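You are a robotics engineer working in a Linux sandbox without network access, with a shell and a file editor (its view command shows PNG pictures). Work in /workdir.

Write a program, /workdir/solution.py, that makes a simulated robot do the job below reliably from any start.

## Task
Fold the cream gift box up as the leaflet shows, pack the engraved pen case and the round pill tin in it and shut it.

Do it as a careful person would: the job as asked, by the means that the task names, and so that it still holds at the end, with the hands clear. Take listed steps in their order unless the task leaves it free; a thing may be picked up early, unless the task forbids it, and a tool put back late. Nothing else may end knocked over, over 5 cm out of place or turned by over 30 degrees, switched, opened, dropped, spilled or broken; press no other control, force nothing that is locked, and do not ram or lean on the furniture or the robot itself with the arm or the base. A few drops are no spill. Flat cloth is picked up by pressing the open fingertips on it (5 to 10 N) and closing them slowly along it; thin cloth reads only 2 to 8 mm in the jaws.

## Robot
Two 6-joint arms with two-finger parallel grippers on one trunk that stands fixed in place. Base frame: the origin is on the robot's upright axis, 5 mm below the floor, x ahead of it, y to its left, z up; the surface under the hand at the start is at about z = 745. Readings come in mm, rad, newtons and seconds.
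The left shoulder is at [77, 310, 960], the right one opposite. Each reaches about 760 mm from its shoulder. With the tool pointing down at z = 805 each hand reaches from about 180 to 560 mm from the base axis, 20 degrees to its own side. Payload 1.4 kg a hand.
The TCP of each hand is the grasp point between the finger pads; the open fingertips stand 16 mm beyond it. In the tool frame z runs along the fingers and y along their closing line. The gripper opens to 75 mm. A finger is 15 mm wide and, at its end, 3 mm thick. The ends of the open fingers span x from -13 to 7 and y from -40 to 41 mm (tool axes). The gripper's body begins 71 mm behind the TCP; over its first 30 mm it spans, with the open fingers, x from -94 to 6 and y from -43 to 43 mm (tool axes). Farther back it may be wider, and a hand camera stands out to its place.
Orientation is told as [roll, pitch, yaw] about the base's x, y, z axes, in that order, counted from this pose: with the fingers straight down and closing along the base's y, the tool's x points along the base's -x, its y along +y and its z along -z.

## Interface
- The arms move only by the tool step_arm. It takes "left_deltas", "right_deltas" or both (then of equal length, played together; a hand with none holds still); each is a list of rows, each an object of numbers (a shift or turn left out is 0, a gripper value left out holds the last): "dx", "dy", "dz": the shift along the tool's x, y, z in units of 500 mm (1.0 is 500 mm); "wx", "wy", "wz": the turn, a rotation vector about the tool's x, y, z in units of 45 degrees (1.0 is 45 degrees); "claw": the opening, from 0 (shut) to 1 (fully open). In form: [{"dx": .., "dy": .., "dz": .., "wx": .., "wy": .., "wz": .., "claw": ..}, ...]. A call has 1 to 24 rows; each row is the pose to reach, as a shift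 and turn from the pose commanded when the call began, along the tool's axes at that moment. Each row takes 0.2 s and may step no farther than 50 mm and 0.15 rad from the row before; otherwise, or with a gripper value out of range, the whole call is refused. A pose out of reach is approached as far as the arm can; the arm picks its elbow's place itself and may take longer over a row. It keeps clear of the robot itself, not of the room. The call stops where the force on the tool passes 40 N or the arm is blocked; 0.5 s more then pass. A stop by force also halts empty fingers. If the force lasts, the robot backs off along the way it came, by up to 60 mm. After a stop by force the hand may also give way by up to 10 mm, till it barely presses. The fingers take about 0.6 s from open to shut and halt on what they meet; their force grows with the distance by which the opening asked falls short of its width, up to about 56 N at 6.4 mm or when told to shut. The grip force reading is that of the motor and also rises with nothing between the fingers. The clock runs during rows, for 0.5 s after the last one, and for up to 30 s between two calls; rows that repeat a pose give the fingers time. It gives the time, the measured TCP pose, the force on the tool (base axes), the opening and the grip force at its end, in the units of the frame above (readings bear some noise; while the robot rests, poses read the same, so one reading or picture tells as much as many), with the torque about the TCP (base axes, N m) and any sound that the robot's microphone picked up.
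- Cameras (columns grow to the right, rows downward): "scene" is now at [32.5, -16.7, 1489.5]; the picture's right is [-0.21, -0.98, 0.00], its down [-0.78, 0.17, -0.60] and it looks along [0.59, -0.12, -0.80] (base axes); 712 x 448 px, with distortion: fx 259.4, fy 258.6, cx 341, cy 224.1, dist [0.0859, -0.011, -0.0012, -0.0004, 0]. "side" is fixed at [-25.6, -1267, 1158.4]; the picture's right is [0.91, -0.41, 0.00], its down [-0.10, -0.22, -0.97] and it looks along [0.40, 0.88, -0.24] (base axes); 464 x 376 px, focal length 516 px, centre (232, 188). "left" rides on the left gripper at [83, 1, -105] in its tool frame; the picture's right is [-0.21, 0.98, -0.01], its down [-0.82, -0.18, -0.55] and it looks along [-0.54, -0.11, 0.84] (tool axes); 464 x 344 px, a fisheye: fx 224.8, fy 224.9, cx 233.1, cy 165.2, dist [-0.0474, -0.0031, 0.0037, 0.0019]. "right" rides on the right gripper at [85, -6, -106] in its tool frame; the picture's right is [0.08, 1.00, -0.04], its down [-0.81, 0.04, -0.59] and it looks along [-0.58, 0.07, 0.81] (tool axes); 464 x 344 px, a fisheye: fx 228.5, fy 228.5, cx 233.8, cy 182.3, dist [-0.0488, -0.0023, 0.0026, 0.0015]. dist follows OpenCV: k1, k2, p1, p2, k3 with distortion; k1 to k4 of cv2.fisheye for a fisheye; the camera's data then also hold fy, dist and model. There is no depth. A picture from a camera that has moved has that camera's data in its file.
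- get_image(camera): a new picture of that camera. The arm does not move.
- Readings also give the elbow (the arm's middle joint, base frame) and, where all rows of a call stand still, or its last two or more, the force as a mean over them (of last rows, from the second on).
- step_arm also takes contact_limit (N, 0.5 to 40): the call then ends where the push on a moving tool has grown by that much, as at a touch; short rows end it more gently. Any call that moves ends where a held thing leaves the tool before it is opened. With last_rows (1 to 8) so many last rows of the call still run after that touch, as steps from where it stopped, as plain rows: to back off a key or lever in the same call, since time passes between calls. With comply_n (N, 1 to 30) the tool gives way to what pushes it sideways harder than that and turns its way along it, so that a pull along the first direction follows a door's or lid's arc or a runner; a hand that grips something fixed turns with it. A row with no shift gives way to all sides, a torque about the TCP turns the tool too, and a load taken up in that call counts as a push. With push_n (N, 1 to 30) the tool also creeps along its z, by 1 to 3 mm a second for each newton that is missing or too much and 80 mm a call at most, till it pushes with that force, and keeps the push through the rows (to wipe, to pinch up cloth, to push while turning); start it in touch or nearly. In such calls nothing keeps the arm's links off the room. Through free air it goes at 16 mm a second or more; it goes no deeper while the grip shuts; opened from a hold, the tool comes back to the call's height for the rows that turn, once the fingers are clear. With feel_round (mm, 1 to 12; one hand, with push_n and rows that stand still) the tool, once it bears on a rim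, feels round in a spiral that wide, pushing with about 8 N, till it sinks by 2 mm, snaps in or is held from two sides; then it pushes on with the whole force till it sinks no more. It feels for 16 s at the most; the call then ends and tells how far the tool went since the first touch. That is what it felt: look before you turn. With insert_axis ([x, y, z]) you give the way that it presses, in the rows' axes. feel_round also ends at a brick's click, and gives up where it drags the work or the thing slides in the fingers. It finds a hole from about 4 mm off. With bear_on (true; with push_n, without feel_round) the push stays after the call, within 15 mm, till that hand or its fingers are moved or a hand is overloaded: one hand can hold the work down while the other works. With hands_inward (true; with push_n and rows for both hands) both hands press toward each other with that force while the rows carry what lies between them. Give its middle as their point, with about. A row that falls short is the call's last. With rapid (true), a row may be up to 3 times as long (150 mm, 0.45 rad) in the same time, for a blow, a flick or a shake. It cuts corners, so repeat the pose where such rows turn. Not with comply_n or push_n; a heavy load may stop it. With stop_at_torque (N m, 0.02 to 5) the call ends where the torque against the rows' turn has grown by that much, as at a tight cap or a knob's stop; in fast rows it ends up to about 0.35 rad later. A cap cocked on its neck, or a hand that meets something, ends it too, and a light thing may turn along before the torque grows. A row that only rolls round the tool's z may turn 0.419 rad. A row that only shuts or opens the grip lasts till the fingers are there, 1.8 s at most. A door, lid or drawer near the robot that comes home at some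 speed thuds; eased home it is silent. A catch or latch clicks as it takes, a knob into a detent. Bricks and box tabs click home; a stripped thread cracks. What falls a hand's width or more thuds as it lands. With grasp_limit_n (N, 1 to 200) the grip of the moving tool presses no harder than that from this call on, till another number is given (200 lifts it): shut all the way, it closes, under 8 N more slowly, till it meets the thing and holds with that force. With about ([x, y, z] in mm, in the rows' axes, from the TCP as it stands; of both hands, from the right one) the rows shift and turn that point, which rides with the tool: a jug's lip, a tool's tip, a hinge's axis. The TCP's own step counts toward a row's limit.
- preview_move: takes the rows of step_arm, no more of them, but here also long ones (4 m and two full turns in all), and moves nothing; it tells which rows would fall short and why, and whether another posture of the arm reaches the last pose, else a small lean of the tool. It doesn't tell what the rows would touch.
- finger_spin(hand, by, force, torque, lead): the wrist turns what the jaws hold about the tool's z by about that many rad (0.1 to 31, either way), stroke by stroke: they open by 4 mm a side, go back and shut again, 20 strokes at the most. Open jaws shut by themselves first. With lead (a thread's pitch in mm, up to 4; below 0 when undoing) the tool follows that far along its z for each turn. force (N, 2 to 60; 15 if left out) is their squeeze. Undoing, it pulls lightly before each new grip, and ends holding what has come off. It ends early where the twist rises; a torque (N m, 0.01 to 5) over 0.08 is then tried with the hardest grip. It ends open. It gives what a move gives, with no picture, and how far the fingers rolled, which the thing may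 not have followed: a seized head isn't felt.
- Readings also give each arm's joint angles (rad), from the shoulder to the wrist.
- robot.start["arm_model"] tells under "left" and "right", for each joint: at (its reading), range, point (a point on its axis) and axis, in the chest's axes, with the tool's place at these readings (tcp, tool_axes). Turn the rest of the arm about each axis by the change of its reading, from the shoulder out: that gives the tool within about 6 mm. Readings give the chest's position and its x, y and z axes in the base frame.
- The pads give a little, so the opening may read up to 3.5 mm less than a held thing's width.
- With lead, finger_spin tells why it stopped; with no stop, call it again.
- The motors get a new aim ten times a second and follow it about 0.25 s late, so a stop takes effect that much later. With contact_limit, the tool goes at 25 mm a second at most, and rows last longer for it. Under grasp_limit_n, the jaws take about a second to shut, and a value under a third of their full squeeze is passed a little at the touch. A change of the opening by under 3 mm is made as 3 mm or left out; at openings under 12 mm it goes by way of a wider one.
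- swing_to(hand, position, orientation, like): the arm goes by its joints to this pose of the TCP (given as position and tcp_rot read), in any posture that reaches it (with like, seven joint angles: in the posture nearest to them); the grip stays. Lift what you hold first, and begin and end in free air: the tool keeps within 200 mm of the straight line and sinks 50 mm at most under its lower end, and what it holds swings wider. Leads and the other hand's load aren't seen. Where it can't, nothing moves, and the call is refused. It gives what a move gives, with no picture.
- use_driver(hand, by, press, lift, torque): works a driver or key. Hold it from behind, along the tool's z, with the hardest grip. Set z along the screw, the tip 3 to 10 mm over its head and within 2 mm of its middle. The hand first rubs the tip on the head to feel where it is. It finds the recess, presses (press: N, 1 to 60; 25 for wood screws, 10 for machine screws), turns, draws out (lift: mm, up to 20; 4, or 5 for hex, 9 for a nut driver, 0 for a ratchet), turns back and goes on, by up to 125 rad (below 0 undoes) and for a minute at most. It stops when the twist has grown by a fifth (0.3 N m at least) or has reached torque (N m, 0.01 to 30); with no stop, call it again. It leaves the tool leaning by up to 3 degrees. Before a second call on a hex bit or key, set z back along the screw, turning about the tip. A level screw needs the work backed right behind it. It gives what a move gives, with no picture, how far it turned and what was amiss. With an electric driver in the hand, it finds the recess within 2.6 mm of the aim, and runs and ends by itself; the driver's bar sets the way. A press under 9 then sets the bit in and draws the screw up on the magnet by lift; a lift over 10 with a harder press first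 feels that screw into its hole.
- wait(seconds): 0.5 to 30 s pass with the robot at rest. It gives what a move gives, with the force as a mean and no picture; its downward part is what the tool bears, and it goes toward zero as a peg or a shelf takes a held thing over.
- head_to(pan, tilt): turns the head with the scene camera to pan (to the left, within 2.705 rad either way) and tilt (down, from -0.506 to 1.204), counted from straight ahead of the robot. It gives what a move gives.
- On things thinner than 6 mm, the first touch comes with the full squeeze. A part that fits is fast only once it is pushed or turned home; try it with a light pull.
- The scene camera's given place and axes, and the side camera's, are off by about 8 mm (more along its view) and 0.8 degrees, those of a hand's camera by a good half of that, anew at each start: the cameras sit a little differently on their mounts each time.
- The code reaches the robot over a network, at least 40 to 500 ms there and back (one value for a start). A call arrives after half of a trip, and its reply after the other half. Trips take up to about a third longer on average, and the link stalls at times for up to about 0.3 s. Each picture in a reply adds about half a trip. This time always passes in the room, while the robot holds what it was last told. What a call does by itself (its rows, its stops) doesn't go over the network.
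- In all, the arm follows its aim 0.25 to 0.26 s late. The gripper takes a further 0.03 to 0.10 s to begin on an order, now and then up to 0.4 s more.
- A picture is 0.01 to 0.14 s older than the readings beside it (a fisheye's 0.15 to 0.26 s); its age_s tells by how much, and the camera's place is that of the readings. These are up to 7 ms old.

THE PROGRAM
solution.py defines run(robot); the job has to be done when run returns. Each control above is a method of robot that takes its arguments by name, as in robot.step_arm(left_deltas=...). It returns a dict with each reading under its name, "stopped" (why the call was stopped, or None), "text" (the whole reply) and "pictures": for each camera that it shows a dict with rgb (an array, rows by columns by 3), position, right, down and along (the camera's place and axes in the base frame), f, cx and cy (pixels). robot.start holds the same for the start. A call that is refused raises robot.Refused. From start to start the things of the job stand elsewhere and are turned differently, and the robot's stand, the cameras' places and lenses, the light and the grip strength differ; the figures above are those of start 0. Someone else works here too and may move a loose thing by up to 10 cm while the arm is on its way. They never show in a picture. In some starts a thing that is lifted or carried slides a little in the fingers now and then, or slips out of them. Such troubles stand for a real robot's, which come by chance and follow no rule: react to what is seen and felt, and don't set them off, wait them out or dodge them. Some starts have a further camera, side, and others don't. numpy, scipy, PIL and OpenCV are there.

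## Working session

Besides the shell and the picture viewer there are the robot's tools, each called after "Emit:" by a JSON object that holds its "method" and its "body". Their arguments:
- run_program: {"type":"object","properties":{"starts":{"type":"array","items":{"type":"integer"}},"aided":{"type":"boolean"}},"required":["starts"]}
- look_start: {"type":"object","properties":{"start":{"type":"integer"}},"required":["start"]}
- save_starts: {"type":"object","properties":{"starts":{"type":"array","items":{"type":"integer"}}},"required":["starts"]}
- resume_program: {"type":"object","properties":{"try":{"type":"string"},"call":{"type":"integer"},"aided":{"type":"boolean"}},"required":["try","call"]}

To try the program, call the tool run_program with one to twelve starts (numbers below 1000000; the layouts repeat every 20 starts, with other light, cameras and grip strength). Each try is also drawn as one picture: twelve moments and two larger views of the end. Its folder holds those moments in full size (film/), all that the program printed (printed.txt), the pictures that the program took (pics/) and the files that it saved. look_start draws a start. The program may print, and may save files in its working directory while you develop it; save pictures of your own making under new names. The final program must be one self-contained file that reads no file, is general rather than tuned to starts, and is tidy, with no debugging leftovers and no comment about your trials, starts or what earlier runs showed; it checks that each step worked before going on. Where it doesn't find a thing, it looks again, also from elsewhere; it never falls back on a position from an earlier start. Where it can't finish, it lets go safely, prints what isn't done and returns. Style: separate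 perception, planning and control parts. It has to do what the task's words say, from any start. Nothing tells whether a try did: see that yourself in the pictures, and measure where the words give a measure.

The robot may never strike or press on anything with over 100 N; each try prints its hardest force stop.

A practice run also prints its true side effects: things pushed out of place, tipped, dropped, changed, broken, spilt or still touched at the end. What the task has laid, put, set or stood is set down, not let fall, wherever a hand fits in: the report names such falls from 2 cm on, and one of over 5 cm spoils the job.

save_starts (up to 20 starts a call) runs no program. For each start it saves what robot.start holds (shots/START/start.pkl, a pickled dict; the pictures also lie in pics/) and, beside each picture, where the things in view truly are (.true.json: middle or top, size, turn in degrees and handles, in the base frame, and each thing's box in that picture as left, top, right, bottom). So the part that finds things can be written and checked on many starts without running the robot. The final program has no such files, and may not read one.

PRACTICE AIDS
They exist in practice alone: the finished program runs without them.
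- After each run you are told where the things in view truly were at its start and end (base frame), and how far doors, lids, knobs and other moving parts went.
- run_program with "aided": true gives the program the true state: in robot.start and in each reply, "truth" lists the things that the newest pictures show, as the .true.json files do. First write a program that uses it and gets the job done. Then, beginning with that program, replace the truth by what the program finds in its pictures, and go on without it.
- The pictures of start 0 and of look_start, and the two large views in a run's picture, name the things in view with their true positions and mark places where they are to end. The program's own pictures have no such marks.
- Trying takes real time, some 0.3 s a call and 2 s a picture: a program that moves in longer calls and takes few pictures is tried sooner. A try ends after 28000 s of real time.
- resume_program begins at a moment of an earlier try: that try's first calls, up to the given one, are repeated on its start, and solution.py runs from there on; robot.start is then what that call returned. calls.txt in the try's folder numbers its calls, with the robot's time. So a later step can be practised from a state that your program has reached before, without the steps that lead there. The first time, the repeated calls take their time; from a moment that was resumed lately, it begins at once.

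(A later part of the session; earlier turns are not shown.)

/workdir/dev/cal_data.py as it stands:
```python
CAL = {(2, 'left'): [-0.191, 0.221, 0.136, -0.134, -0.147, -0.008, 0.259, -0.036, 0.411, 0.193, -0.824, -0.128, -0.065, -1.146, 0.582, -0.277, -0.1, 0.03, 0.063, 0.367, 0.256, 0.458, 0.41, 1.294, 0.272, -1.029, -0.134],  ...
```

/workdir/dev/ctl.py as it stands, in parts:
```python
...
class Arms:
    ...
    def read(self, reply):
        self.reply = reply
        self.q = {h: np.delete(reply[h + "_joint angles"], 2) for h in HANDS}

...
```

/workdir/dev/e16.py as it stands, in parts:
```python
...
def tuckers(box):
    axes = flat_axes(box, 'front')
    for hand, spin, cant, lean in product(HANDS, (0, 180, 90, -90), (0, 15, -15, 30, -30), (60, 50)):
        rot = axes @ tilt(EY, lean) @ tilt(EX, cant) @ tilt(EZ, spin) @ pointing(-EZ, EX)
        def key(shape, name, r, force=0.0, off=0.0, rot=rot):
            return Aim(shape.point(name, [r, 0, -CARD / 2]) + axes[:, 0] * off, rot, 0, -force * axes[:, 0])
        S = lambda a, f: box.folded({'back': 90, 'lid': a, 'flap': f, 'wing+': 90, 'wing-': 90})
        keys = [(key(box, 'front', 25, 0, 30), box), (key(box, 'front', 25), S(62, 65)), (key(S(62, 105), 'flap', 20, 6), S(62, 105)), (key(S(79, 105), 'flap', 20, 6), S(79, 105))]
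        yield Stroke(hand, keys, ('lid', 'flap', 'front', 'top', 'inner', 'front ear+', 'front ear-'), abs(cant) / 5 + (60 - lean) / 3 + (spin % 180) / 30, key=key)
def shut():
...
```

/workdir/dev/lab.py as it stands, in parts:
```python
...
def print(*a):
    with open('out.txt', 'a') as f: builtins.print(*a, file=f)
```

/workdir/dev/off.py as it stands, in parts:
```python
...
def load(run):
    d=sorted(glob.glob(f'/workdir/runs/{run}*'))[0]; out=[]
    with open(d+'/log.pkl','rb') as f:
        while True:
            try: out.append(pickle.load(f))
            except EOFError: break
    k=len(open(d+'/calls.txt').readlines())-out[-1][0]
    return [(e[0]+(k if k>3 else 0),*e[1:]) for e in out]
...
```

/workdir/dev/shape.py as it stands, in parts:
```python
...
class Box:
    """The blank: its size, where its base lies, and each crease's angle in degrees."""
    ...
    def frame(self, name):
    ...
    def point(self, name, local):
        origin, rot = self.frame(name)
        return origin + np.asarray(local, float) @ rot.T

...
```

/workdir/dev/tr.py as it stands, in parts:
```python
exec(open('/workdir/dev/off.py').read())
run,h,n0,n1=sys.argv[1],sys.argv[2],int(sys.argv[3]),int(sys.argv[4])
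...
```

Emit:
{"method": "resume_program", "body": {"try": "044_start2", "call": 296, "aided": true}}

```text
start 2: the program crashed; ended at 924 s after 24 calls; force stops 0; side effects: none; picture: runs/049_start2/film.png
truly, at the start (base frame, mm): cream gift box middle [381.0, 112.0, 740.0], turned -168.0 degrees; engraved pen case middle [459.0, -290.0, 749.0], turned 173.0 degrees; cream gift box inside top [381.0, 110.0, 742.0], turned -168.0 degrees; round pill tin middle [393.0, 386.0, 748.0], turned 4.0 degrees; cream gift box wall top middle [354.0, 241.0, 740.0], turned to -0.0 degrees (shut 90.0, open 0.0); cream gift box front wall middle [360.0, 215.0, 740.0], turned to -0.0 degrees (shut 90.0, open 0.0); cream gift box inner wall middle [349.0, 267.0, 740.0], turned to 0.0 degrees (shut 90.0, open 0.0); cream gift box left front ear middle [478.0, 242.0, 740.0], turned to -0.0 degrees (shut 90.0, open 0.0); cream gift box right front ear middle [240.0, 193.0, 740.0], turned to -0.0 degrees (shut 90.0, open 0.0); cream gift box left side middle [500.0, 136.0, 740.0], turned to 0.0 degrees (shut 90.0, open 0.0); cream gift box right side middle [262.0, 88.0, 740.0], turned to 0.0 degrees (shut 90.0, open 0.0); cream gift box back wall middle [402.0, 9.0, 740.0], turned to -0.0 degrees (shut 90.0, open 0.0); cream gift box left back ear middle [521.0, 34.0, 740.0], turned to 0.0 degrees (shut 90.0, open 0.0); cream gift box right back ear middle [283.0, -15.0, 740.0], turned to 0.0 degrees (shut 90.0, open 0.0); cream gift box lid flap middle [441.0, -182.0, 740.0], turned to 0.0 degrees (shut 90.0, open 0.0); cream gift box lid middle [422.0, -89.0, 740.0], turned to 0.0 degrees (shut 90.0, open 0.0)
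truly, at the end (base frame, mm): cream gift box middle [396.0, 85.0, 740.0], turned -175.0 degrees; engraved pen case middle [459.0, -290.0, 749.0], turned 173.0 degrees; cream gift box inside top [396.0, 83.0, 742.0], turned -175.0 degrees; round pill tin middle [393.0, 386.0, 748.0], turned 4.0 degrees; cream gift box inner wall middle [388.0, 177.0, 796.0], turned to 69.4 degrees (shut 90.0, open 0.0); cream gift box wall top middle [387.0, 195.0, 780.0], turned to 26.7 degrees (shut 90.0, open 0.0); cream gift box lid flap middle [422.0, -215.0, 740.0], turned to 0.0 degrees (shut 90.0, open 0.0); cream gift box front wall middle [388.0, 180.0, 759.0], turned to 51.6 degrees (shut 90.0, open 0.0); cream gift box left front ear middle [461.0, 173.0, 767.0], turned to 81.6 degrees (shut 90.0, open 0.0); cream gift box right front ear middle [315.0, 162.0, 769.0], turned to 78.8 degrees (shut 90.0, open 0.0)
truly, parts that move: cream gift box wall top turns from 90 (shut) to 0 (open) degrees: -0 at the start, -1.9 to 86.9 on the way, 26.7 at the end; cream gift box front wall turns from 90 (shut) to 0 (open) degrees: -0 at the start, -0 to 90.9 on the way, 51.6 at the end; cream gift box inner wall turns from 90 (shut) to 0 (open) degrees: 0 at the start, 0 to 118.9 on the way, 69.4 at the end; cream gift box left front ear turns from 90 (shut) to 0 (open) degrees: -0 at the start, -0 to 103.8 on the way, 81.6 at the end; cream gift box right front ear turns from 90 (shut) to 0 (open) degrees: -0 at the start, -0 to 110.3 on the way, 78.8 at the end; cream gift box left side turns from 90 (shut) to 0 (open) degrees: 0 at the start, 0 to 91.3 on the way, 82.6 at the end; cream gift box right side turns from 90 (shut) to 0 (open) degrees: 0 at the start, 0 to 92.1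 on the way, 78.9 at the end; cream gift box back wall turns from 90 (shut) to 0 (open) degrees: -0 at the start, -0 to -0 on the way, -0 at the end
Traceback (most recent call last):
  File "solution.py", line 1032, in run
    do(curl, curls(b), holds([b, b.folded(dict(front=85, top=80, inner=25))], [(0, v, (30 - v) / 20) for v in (30, 0, -30)], 15)); A.settle('left'); A.settle('right'); assert Hn.box.angles['inner'] > 80
                                                                                                                                                                               ^^^^^^^^^^^^^^^^^^^^^^^^^^^
AssertionError
```

```bash
cd /workdir; bash dev/out | cut -c1-260 | grep -v -E '^turn.*wing|^ plan|^sc |^pinch'
```

```text
== 049_start2
curl #302 inner=16 top=68 fe+=78 front=55 fe-=77 side+=76 side-=74 be+=75 be-=75 box=(396,84,740,5,0) | l e[-0.8 4.4 -1.7] f[0.3 -0.9 -0.7] g64.3/0
curl #303 inner=20 top=72 fe+=104 front=76 fe-=108 side+=80 side-=79 | l e[-0.2 -0.3 4.9] f[1.3 0.5 -8.2] g68.3/0
curl #304 inner=22 top=86 fe-=110 side+=91 side-=91 | l e[-0.1 -3.3 5.5] f[1.4 1 -8 ] g58.5/0
curl #305 fe+=102 | l e[-0.4 -3.2 4.4] f[1.5 1.3 -11.3] g58.5/0
curl #306 inner=24 | l e[0.1 -1.2 4 ] f[1.3 1.9 -14.2] g58.5/1
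curl #307 | l e[-0.4 -1.7 3.6] f[1.3 2.6 -17.1] g58.5/1
curl #308 inner=26 fe+=99 | l e[-0.8 -1.8 3 ] f[1.2 3.3 -19.8] g58.5/1
curl #309 inner=32 top=80 fe+=92 front=78 side+=89 | l e[-0.5 8.4 9.9] f[3.5 -4 -16.3] g45.6/10
curl #310 inner=71 top=46 fe+=89 front=83 side+=85 | l e[0.2 6.1 19.2] f[5.4 -4.6 -21.7] g28.2/22
shut #311 inner=119 top=-2 fe+=94 front=91 fe-=108 | l e[-0.4 -1.8 22.6] f[5.9 -4.1 -24 ] g17.7/59
open #312 inner=91 top=37 fe+=89 front=85 fe-=89 side-=86 | l e[1.9 0.6 13.8] f[2.6 -1.8 -11.1] g40.1/0
look #318 inner=69 top=27 fe+=82 front=52 fe-=79 side+=83 side-=79
```

```bash
cd /workdir && cat > /tmp/ear.py <<'P'
exec(open('/workdir/dev/off.py').read())
N={'front wall':'front','wall top':'top','inner wall':'inner','left side':'side+','right side':'side-','left front ear':'front ear+','right front ear':'front ear-'}
S=[]
for run,a,b in (('037',308,319),('044',301,318),('045',302,306),('046',302,306),('047',302,308),('049',302,312)):
    for n,name,kw,r,st in load(run):
        if a<=n<=b:
            T={N[k]:t['now'] for t in r['truth'] for k in [t['name'].replace('cream gift box','').strip()] if k in N}
            if len(T)==7: S.append((run,n,Box((196,163,47),(0,0,0),0,T)))
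def loc(b,m,s,h):
    up=b.panels['front ear'+m].axes[0,1]*np.sign(b.panels['front ear'+m].hinge[0])
    p=b.point('front ear'+m,[s,up*(h-23.5),0]); o,R=b.frame('inner'); return (p-o)@R
best=[]
for s in range(25,66,4):
  for h in range(34,48):
    z=np.array([loc(b,m,s,h)[2] for _,_,b in S for m in '+-' if b.angles['front ear'+m]>94])
    best.append((z.std().round(2),z.mean().round(1),s,h))
print([x for x in sorted(best) if 1<x[1]<3][:4])
_,_,s,h=[x for x in sorted(best) if 1<x[1]<3][0]
for run in ('037','044','046','049'):
    print(run,' '.join(f"[{sum(b.angles[k] for k in ('front','top','inner')):.0f} e{b.angles['front ear-']:.0f} s{b.angles['side-']:.0f} r{loc(b,'-',s,h)[0]:.0f} d{loc(b,'-',s,h)[2]:.0f}]" for r,n,b in S if r==run))
P
python3 /tmp/ear.py
```

```text
[(np.float64(0.18), np.float64(2.4), 41, 44), (np.float64(0.19), np.float64(1.4), 41, 45), (np.float64(0.25), np.float64(2.7), 37, 44), (np.float64(0.28), np.float64(1.7), 37, 45)]
037 [109 e76 s74 r26 d25] [126 e76 s74 r25 d15] [142 e78 s73 r22 d7] [155 e80 s73 r21 d3] [161 e85 s73 r22 d2] [165 e90 s73 r22 d2] [169 e96 s74 r22 d2] [173 e101 s75 r23 d2] [176 e105 s76 r23 d2] [185 e104 s84 r24 d2] [198 e88 s88 r14 d2] [232 e90 s88 r8 d3]
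044 [110 e76 s75 r26 d21] [124 e76 s75 r20 d11] [140 e78 s74 r17 d4] [149 e86 s74 r17 d3] [155 e92 s75 r18 d3] [161 e97 s77 r19 d3] [170 e104 s81 r20 d3] [185 e101 s91 r18 d2] [187 e101 s91 r18 d2] [189 e98 s91 r16 d2] [189 e94 s91 r13 d3] [192 e92 s91 r11 d3] [193 e90 s91 r10 d3] [194 e89 s91 r9 d3] [200 e89 s91 r9 d3] [205 e89 s91 r9 d3] [246 e90 s89 r1 d3] [249 e90 s90 r1 d3]
046 [144 e81 s74 r16 d3] [169 e113 s78 r18 d3] [180 e122 s85 r18 d2] [186 e120 s89 r17 d2] [188 e120 s90 r17 d2]
049 [140 e77 s74 r19 d4] [169 e108 s79 r22 d3] [186 e110 s91 r22 d2] [187 e110 s92 r22 d2] [187 e110 s92 r22 d2] [187 e109 s92 r22 d2] [188 e109 s92 r22 d2] [189 e109 s92 r21 d2] [200 e109 s92 r20 d2] [208 e108 s92 r18 d3] [213 e89 s86 r6 d3]
```

```bash
cd /workdir; ls; ls -la dev; wc -l dev/*.py; cat dev/mk; cat dev/out
```

```text
dev
pics
runs
shots
solution.py
start0
total 224
drwxr-xr-x 2 agent agent  4096 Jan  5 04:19 .
drwxr-xr-x 7 agent agent  4096 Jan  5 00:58 ..
-rw-r--r-- 1 agent agent  6961 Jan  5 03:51 act.py
-rw-r--r-- 1 agent agent  1886 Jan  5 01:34 box0.py
-rw-r--r-- 1 agent agent  3472 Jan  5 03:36 box1.py
-rw-r--r-- 1 agent agent  1101 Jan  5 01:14 cal0.py
-rw-r--r-- 1 agent agent   868 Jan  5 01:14 cal_data.py
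-rw-r--r-- 1 agent agent  2067 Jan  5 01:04 cam.py
-rw-r--r-- 1 agent agent  6361 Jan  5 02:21 ctl.py
-rw-r--r-- 1 agent agent  2709 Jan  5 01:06 ctl0.py
-rw-r--r-- 1 agent agent  2335 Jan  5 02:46 dry.py
-rw-r--r-- 1 agent agent  1622 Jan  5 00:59 e1.py
-rw-r--r-- 1 agent agent  1160 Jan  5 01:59 e10.py
-rw-r--r-- 1 agent agent   385 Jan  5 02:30 e11.py
-rw-r--r-- 1 agent agent  1343 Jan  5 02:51 e12.py
-rw-r--r-- 1 agent agent  1617 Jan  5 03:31 e13.py
-rw-r--r-- 1 agent agent  3983 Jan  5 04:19 e14.py
-rw-r--r-- 1 agent agent  3434 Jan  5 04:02 e15.py
-rw-r--r-- 1 agent agent 10469 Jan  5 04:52 e16.py
-rw-r--r-- 1 agent agent  2080 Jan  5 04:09 e17.py
-rw-r--r-- 1 agent agent  3052 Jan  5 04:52 e18.py
-rw-r--r-- 1 agent agent  2115 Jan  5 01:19 e2.py
-rw-r--r-- 1 agent agent  1116 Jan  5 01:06 e3.py
-rw-r--r-- 1 agent agent  2807 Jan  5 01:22 e4.py
-rw-r--r-- 1 agent agent  2022 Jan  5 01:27 e5.py
-rw-r--r-- 1 agent agent  1746 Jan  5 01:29 e6.py
-rw-r--r-- 1 agent agent  1652 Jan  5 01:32 e7.py
-rw-r--r-- 1 agent agent  1691 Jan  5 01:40 e8.py
-rw-r--r-- 1 agent agent   643 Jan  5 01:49 e9.py
-rw-r--r-- 1 agent agent  1334 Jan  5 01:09 err0.py
-rw-r--r-- 1 agent agent  1839 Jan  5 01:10 err1.py
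-rw-r--r-- 1 agent agent   222 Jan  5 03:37 fake.py
-rw-r--r-- 1 agent agent  2435 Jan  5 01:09 fit0.py
-rw-r--r-- 1 agent agent  1654 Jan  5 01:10 fr0.py
-rw-r--r-- 1 agent agent  1317 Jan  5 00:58 geo0.py
-rw-r--r-- 1 agent agent  4381 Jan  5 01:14 kin.py
-rw-r--r-- 1 agent agent  1626 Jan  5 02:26 lab.py
-rwxr-xr-x 1 agent agent    60 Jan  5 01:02 last
-rw-r--r-- 1 agent agent   509 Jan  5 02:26 mk
-rw-r--r-- 1 agent agent   971 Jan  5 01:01 mont.py
-rw-r--r-- 1 agent agent  2033 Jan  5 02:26 off.py
-rw-r--r-- 1 agent agent  3421 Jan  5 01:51 ops0.py
-rw-r--r-- 1 agent agent   139 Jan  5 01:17 out
-rw-r--r-- 1 agent agent 12990 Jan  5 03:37 plan.py
-rw-r--r-- 1 agent agent  6422 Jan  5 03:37 shape.py
-rw-r--r-- 1 agent agent   539 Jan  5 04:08 tr.py
-rw-r--r-- 1 agent agent   999 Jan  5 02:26 trace.py
   132 dev/act.py
    28 dev/box0.py
    51 dev/box1.py
    21 dev/cal0.py
     1 dev/cal_data.py
    44 dev/cam.py
   136 dev/ctl.py
    47 dev/ctl0.py
    36 dev/dry.py
    28 dev/e1.py
    17 dev/e10.py
     7 dev/e11.py
    19 dev/e12.py
    20 dev/e13.py
    56 dev/e14.py
    41 dev/e15.py
   137 dev/e16.py
    30 dev/e17.py
    40 dev/e18.py
    31 dev/e2.py
    17 dev/e3.py
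    41 dev/e4.py
    26 dev/e5.py
    28 dev/e6.py
    26 dev/e7.py
    25 dev/e8.py
    11 dev/e9.py
    18 dev/err0.py
    27 dev/err1.py
     4 dev/fake.py
    38 dev/fit0.py
    30 dev/fr0.py
    18 dev/geo0.py
   113 dev/kin.py
    24 dev/lab.py
    19 dev/mont.py
    39 dev/off.py
    52 dev/ops0.py
   260 dev/plan.py
   138 dev/shape.py
     6 dev/tr.py
    11 dev/trace.py
  1893 total
cd /workdir; cat dev/kin.py dev/cam.py dev/shape.py dev/ctl.py dev/plan.py dev/act.py dev/lab.py dev/cal_data.py dev/box1.py dev/$1.py > solution.py
if [ -n "$2" ]; then python3 - $2 $3 >> solution.py <<'P'
exec(open('/workdir/dev/off.py').read())
L=load(sys.argv[1]); n=int(sys.argv[2]); T={}
for e in L:
    if e[0]>n: break
    last=e
    for t in e[3].get('truth') or []: T[t['name']]=t
print('RESUME =',repr(pickle.dumps(last[4]))); print('RESUME_T =',repr(list(T.values()))); print('RESUME_N =',n)
P
fi
for r in $(bash /workdir/dev/last ${1:-1}); do echo "== $(basename $r)"; sed -E 's/ +/ /g; s/\.0?([], ])/\1/g; s/\[ /[/g' $r/out.txt; done
```

```bash
cd /workdir; cat dev/kin.py dev/cam.py dev/shape.py
```

```text
import numpy as np
from scipy.spatial.transform import Rotation as Rot

HANDS = ("left", "right")
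EX, EY, EZ = np.eye(3)
TOOL_DOWN = np.diag([-1.0, 1.0, -1.0])
TOOL_AT_ZERO = np.array([[0, 0, 1], [0, 1, 0], [-1, 0, 0]], float)
JOINT_RANGE = np.array([[-2.583, 3.019], [-1.536, 2.059], [0.035, 3.054],
                        [-1.536, 1.536], [0.035, 3.107], [-2.059, 2.059]])


def unit(v):
    v = np.asarray(v, float)
    return v / max(np.linalg.norm(v), 1e-12)


def turn(axis, angle):
    x, y, z = unit(axis)
    k = np.array([[0, -z, y], [z, 0, -x], [-y, x, 0]])
    return np.eye(3) + np.sin(angle) * k + (1 - np.cos(angle)) * k @ k


def rotvec(rot):
    return Rot.from_matrix(rot).as_rotvec()


def from_rotvec(v):
    return turn(v, np.linalg.norm(v))


def from_rpy(rpy):
    return Rot.from_euler("xyz", rpy).as_matrix() @ TOOL_DOWN


def to_rpy(rot):
    return Rot.from_matrix(rot @ TOOL_DOWN).as_euler("xyz")


def chain(hand, q):
    """The joints' points and axes, and the tool's pose."""
    s = 1.0 if hand == "right" else -1.0
    base = np.array([60.0, -300.0 * s, 960.0])
    pan = turn(EZ, s * q[0])
    shoulder = base + pan @ [20, 0, 0]
    elbow = shoulder + pan @ turn(EY, q[1]) @ [0, 0, 264]
    cuff = elbow + pan @ turn(EY, q[1] + q[2] - np.pi / 2) @ [245, 0, 60]
    pitched = pan @ turn(EY, q[1] + q[2] + q[3] - np.pi / 2)
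    wrist = cuff + pitched @ [74, 0, 0]
    rot = pitched @ turn(EZ, -s * (q[4] - np.pi / 2)) @ turn(EX, s * q[5]) @ TOOL_AT_ZERO
    points = np.array([base, shoulder, elbow, cuff, wrist, wrist])
    axes = np.array([s * EZ, pan[:, 1], pan[:, 1], pan[:, 1], -s * pitched[:, 2], s * rot[:, 2]])
    return points, axes, wrist + rot @ [44, 0, 166.3], rot


def forward(hand, q):
    return chain(hand, q)[2:]


def levers(hand, q, point):
    """How far a point of the tool (tool axes) moves for a radian of each joint."""
    points, axes, pos, rot = chain(hand, q)
    return np.cross(axes, pos + rot @ point - points)


def inverse(hand, pos, rot):
    """Joint angles for a tool pose, and by how many mm the arm could stretch farther."""
    s = 1.0 if hand == "right" else -1.0
    wrist = pos - rot @ [44, 0, 166.3] - [60.0, -300.0 * s, 960.0]
    pan = np.arctan2(wrist[1], wrist[0])
    m = turn(EZ, -pan) @ rot @ TOOL_AT_ZERO.T
    pitch = np.arctan2(-m[2, 0], m[0, 0])
    yaw = np.arcsin(np.clip(m[1, 0], -1, 1))
    roll = np.arctan2(-m[1, 2], m[1, 1])
    out = np.hypot(wrist[0], wrist[1]) - 20 - 74 * np.cos(pitch)
    up = wrist[2] + 74 * np.sin(pitch)
    span, upper, fore = np.hypot(out, up), 264.0, np.hypot(245, 60)
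    lean = np.arccos(np.clip((span ** 2 + upper ** 2 - fore ** 2) / (2 * span * upper), -1, 1))
    bend = np.arccos(np.clip((span ** 2 - upper ** 2 - fore ** 2) / (2 * upper * fore), -1, 1))
    q2 = np.arctan2(out, up) - lean
    q3 = bend + np.arctan2(60, 245)
    q = np.array([s * pan, q2, q3, pitch - q2 - q3 + np.pi / 2, np.pi / 2 - s * yaw, s * roll])
    return q, upper + fore - span


class ArmModel:
    """Where the tool and its camera truly are, for given motor readings."""

    SPREAD = np.r_[[0.04] * 6, [6.0] * 3, [0.02] * 3, [0.012] * 3, [0.002] * 6, [2.5] * 3, [0.007] * 3]
    USUAL = np.r_[np.zeros(12), 0.005, 0.012, 0.01, 0.004, 0, 0, 0, 0.0007, 0.001, np.zeros(6)]
    MIDDLE = np.array([380.0, 0.0, 780.0])

    def __init__(self, hand):
        self.hand = hand
        self.set(np.zeros(len(self.SPREAD)))

    def set(self, scores):
        self.scores = np.array(scores, float)
        x = self.USUAL + self.scores * self.SPREAD
        self.offset, self.shift, self.tilt = x[:6], x[6:9], from_rotvec(x[9:12])
        self.sag, self.play = np.r_[0, x[12:15], 0, 0], x[15:21]
        self.camera_shift, self.camera_tilt = x[21:24], from_rotvec(x[24:27])

    def weight(self, q):
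        return -levers(self.hand, q, [-40, 0, -110])[:, 2] / 400

    def pose(self, q, drive=0.0, weight=None):
        weight = self.weight(q) if weight is None else weight
        pos, rot = forward(self.hand, q + self.offset + self.sag * weight - self.play * drive)
        return self.MIDDLE + self.shift + self.tilt @ (pos - self.MIDDLE), self.tilt @ rot

    def joints(self, pos, rot):
        q, spare = inverse(self.hand, self.MIDDLE + self.tilt.T @ (pos - self.MIDDLE - self.shift), self.tilt.T @ rot)
        return q - self.offset - self.sag * self.weight(q), spare
import cv2


class Camera:
    """A picture with its lens and its place: rot has the columns right, down, along."""

    def __init__(self, pic):
        self.rgb = np.asarray(pic["rgb"])
        self.pos = np.array(pic["position"], float)
        u, _, vt = np.linalg.svd(np.column_stack([pic["right"], pic["down"], pic["along"]]))
        self.rot = u @ vt
        self.focal = np.array([pic["f"], pic.get("fy", pic["f"])], float)
        self.centre = np.array([pic["cx"], pic["cy"]], float) - 0.5
        self.dist = np.zeros(5) if pic.get("dist") is None else np.array(pic["dist"], float)
        self.fisheye = pic.get("model") == "fisheye"

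    def pixels(self, local):
        k = self.dist
        if self.fisheye:
            r = np.maximum(np.hypot(local[..., 0], local[..., 1]), 1e-9)
            a = np.minimum(np.arctan2(r, local[..., 2]), 1.6)
            a2 = a * a
            bent = a * (1 + a2 * (k[0] + a2 * (k[1] + a2 * (k[2] + a2 * k[3]))))
            flat = local[..., :2] * (bent / r)[..., None]
        else:
            depth = np.maximum(local[..., 2], np.hypot(local[..., 0], local[..., 1]) / 2.2 + 1e-9)
            x, y = local[..., 0] / depth, local[..., 1] / depth
            r2 = x * x + y * y
            g = 1 + r2 * (k[0] + r2 * (k[1] + r2 * k[4]))
            flat = np.stack([x * g + 2 * k[2] * x * y + k[3] * (r2 + 2 * x * x),
                             y * g + k[2] * (r2 + 2 * y * y) + 2 * k[3] * x * y], -1)
        return flat * self.focal + self.centre

    def project(self, points):
        return self.pixels((np.asarray(points, float) - self.pos) @ self.rot)

    def rays(self, pixels):
        flat = ((np.asarray(pixels, float).reshape(-1, 1, 2) - self.centre) / self.focal)
        if self.fisheye:
            flat = cv2.fisheye.undistortPoints(flat, np.eye(3), self.dist[:4])
        else:
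            flat = cv2.undistortPoints(flat, np.eye(3), self.dist)
        local = np.column_stack([flat.reshape(-1, 2), np.ones(len(flat))])
        return (local / np.linalg.norm(local, axis=1)[:, None]) @ self.rot.T


def beads(start, end, count, radius):
    return np.column_stack([np.linspace(start, end, count), np.full(count, float(radius))])


def finger_balls(side):
    rows = []
    for depth, count in ((3, 2), (14, 3), (28, 4), (45, 4), (65, 4)):
        half = 1.5 + 0.115 * depth
        rows.append(beads([7 - half, side * half, 16 - depth], [half - 8 - 1.05 * depth, side * half, 16 - depth], count, half))
    return np.vstack(rows + [[[-92, side * 9, -56, 10]]])


FINGER_BALLS = np.vstack([finger_balls(1), finger_balls(-1)])
FINGERS = len(FINGER_BALLS)
HAND_BALLS = np.vstack([beads([x, -29, -86], [x, 29, -86], 3, 19) for x in (-8, -44, -80)]
                       + [beads([-44, 0, -120], [-44, 0, -180], 3, 34), beads([0, 0, -150], [62, 0, -120], 4, 10),
                          [[88, 0, -112, 21]]])


def hand_balls(pos, rot, gap):
    balls = np.vstack([FINGER_BALLS, HAND_BALLS])
    balls[:FINGERS, 1] += np.sign(balls[:FINGERS, 1]) * gap / 2
    balls[:, :3] = pos + balls[:, :3] @ rot.T
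    return balls


def arm_balls(hand, q, gap):
    """The arm's shape as balls (x, y, z, radius), the fingers first."""
    points, axes, pos, rot = chain(hand, q)
    shoulder, elbow, cuff, wrist = points[1:5]
    knee = elbow + turn(axes[1], q[1] + q[2] - np.pi / 2) @ [0, 0, 60]
    motor = wrist + axes[4] * (55 if hand == "left" else -55)
    return np.vstack([hand_balls(pos, rot, gap), beads(motor, cuff, 3, 38), beads(cuff, knee, 7, 32),
                      beads(elbow, (elbow + shoulder) / 2, 3, 48)])


CARD = 3.2
STRIP = 2 * CARD


class Panel:
    """A flat part of the blank. Its axes: x away from its crease, y along it, z to the box's inside."""

    def __init__(self, parent, hinge, out, outline):
        self.parent = parent
        self.hinge = np.array([*hinge, 0.0])
        self.axes = np.column_stack([[*out, 0], np.cross(EZ, [*out, 0]), EZ]).astype(float)
        outline = (np.array(outline, float) - hinge) @ self.axes[:2, :2]
        middle = outline - outline.mean(0)
        self.outline = outline[np.argsort(np.arctan2(middle[:, 1], middle[:, 0]))]
        self.length = self.outline[:, 0].max()


def cut_panels(width, depth, height):
    """The blank's panels, with x across the box and y toward its front wall."""
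    a, b, h = width / 2, depth / 2, height
    lid, flap, rim, wing = -b - h, -b - h - depth + 10, b + h + STRIP, a - 4.3
    ear, ear_end, tall = b - 3.3, b - 3 + 0.313 * width, a + h - 1.5

    def both(*points):
        return [(s * x, y) for x, y in points for s in (1, -1)]

    panels = {"base": Panel(None, (0, 0), (1, 0), both((a, b), (a, -b))),
              "front": Panel("base", (0, b), (0, 1), both((a, b), (a, b + h))),
              "top": Panel("front", (0, b + h), (0, 1), both((a - 3, b + h), (a - 3, rim))),
              "inner": Panel("top", (0, rim), (0, 1), both((a - 3, rim), (a - 5, rim + h - 0.4))),
              "back": Panel("base", (0, -b), (0, -1), both((a - 2, -b), (a - 2, lid))),
              "lid": Panel("back", (0, lid), (0, -1), both((wing, lid), (wing, flap))),
              "flap": Panel("lid", (0, flap), (0, -1), both((a - 10, flap), (a - 21.5, flap - h + 9)))}
    for s, mark in ((1, "+"), (-1, "-")):
        for name, parent, hinge, out, outline in (
                ("side", "base", (a, 0), (1, 0), [(a, ear), (a + h, ear), (a + h, -ear), (a, -ear)]),
                ("front ear", "side" + mark, (a + h / 2, ear), (0, 1),
                 [(a + 3, ear), (a + 3, ear_end), (tall - 10, ear_end), (tall, ear_end - 20), (tall, ear)]),
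                ("back ear", "side" + mark, (a + h / 2, -ear), (0, -1),
                 [(a + 3, -ear), (a + 3, lid - 2), (tall - 10, lid - 2), (tall, lid + 19), (tall, -ear)]),
                ("wing", "lid", (wing, (lid + flap) / 2), (1, 0),
                 [(wing, lid - 3), (wing + 19, lid - 15), (wing + h - 8.5, lid - 47), (wing + h - 8.5, flap + 23),
                  (wing, flap + 7.5)])):
            panels[name + mark] = Panel(parent, *(np.multiply(p, (s, 1)) for p in (hinge, out, outline)))
    return panels


class Box:
    """The blank: its size, where its base lies, and each crease's angle in degrees."""

    def __init__(self, size, origin, yaw, angles=None, panels=None):
        self.size, self.origin, self.yaw = np.array(size, float), np.array(origin, float), yaw
        self.rot = turn(EZ, yaw)
        self.panels = panels or cut_panels(*size)
        self.angles = {**dict.fromkeys(self.panels, 0.0), **(angles or {})}
        self.frames = {"base": (self.origin + EZ * CARD / 2, self.rot)}

    def folded(self, angles):
        return Box(self.size, self.origin, self.yaw, {**self.angles, **angles}, self.panels)

    def toward(self, other, share):
        angles = {name: a + (other.angles[name] - a) * share for name, a in self.angles.items()}
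        return Box(self.size, self.origin + (other.origin - self.origin) * share,
                   self.yaw + (other.yaw - self.yaw) * share, angles, self.panels)

    def placed(self, origin, yaw):
        return Box(self.size, origin, yaw, self.angles, self.panels)

    def frame(self, name):
        if name not in self.frames:
            panel = self.panels[name]
            parent = self.panels[panel.parent]
            origin, rot = self.frame(panel.parent)
            flat = rot @ parent.axes.T
            self.frames[name] = (origin + flat @ (panel.hinge - parent.hinge),
                                 flat @ panel.axes @ turn(EY, -np.radians(self.angles[name])))
        return self.frames[name]

    def point(self, name, local):
        origin, rot = self.frame(name)
        return origin + np.asarray(local, float) @ rot.T

    def corners(self, name):
        outline = self.panels[name].outline
        return self.point(name, np.column_stack([outline, np.zeros(len(outline))]))

    def distance(self, name, points):
        origin, rot = self.frame(name)
        return plate_distance((points - origin) @ rot, self.panels[name].outline) - CARD / 2


def beyond(flat, outline):
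    """How far points lie outside a convex, anticlockwise outline (below 0 inside)."""
    edges = np.roll(outline, -1, 0) - outline
    normals = edges[:, ::-1] * [1, -1] / np.linalg.norm(edges, axis=1)[:, None]
    return (flat @ normals.T - (outline * normals).sum(1)).max(-1)


def plate_distance(local, outline):
    return np.hypot(np.maximum(beyond(local[..., :2], outline), 0), local[..., 2])
```

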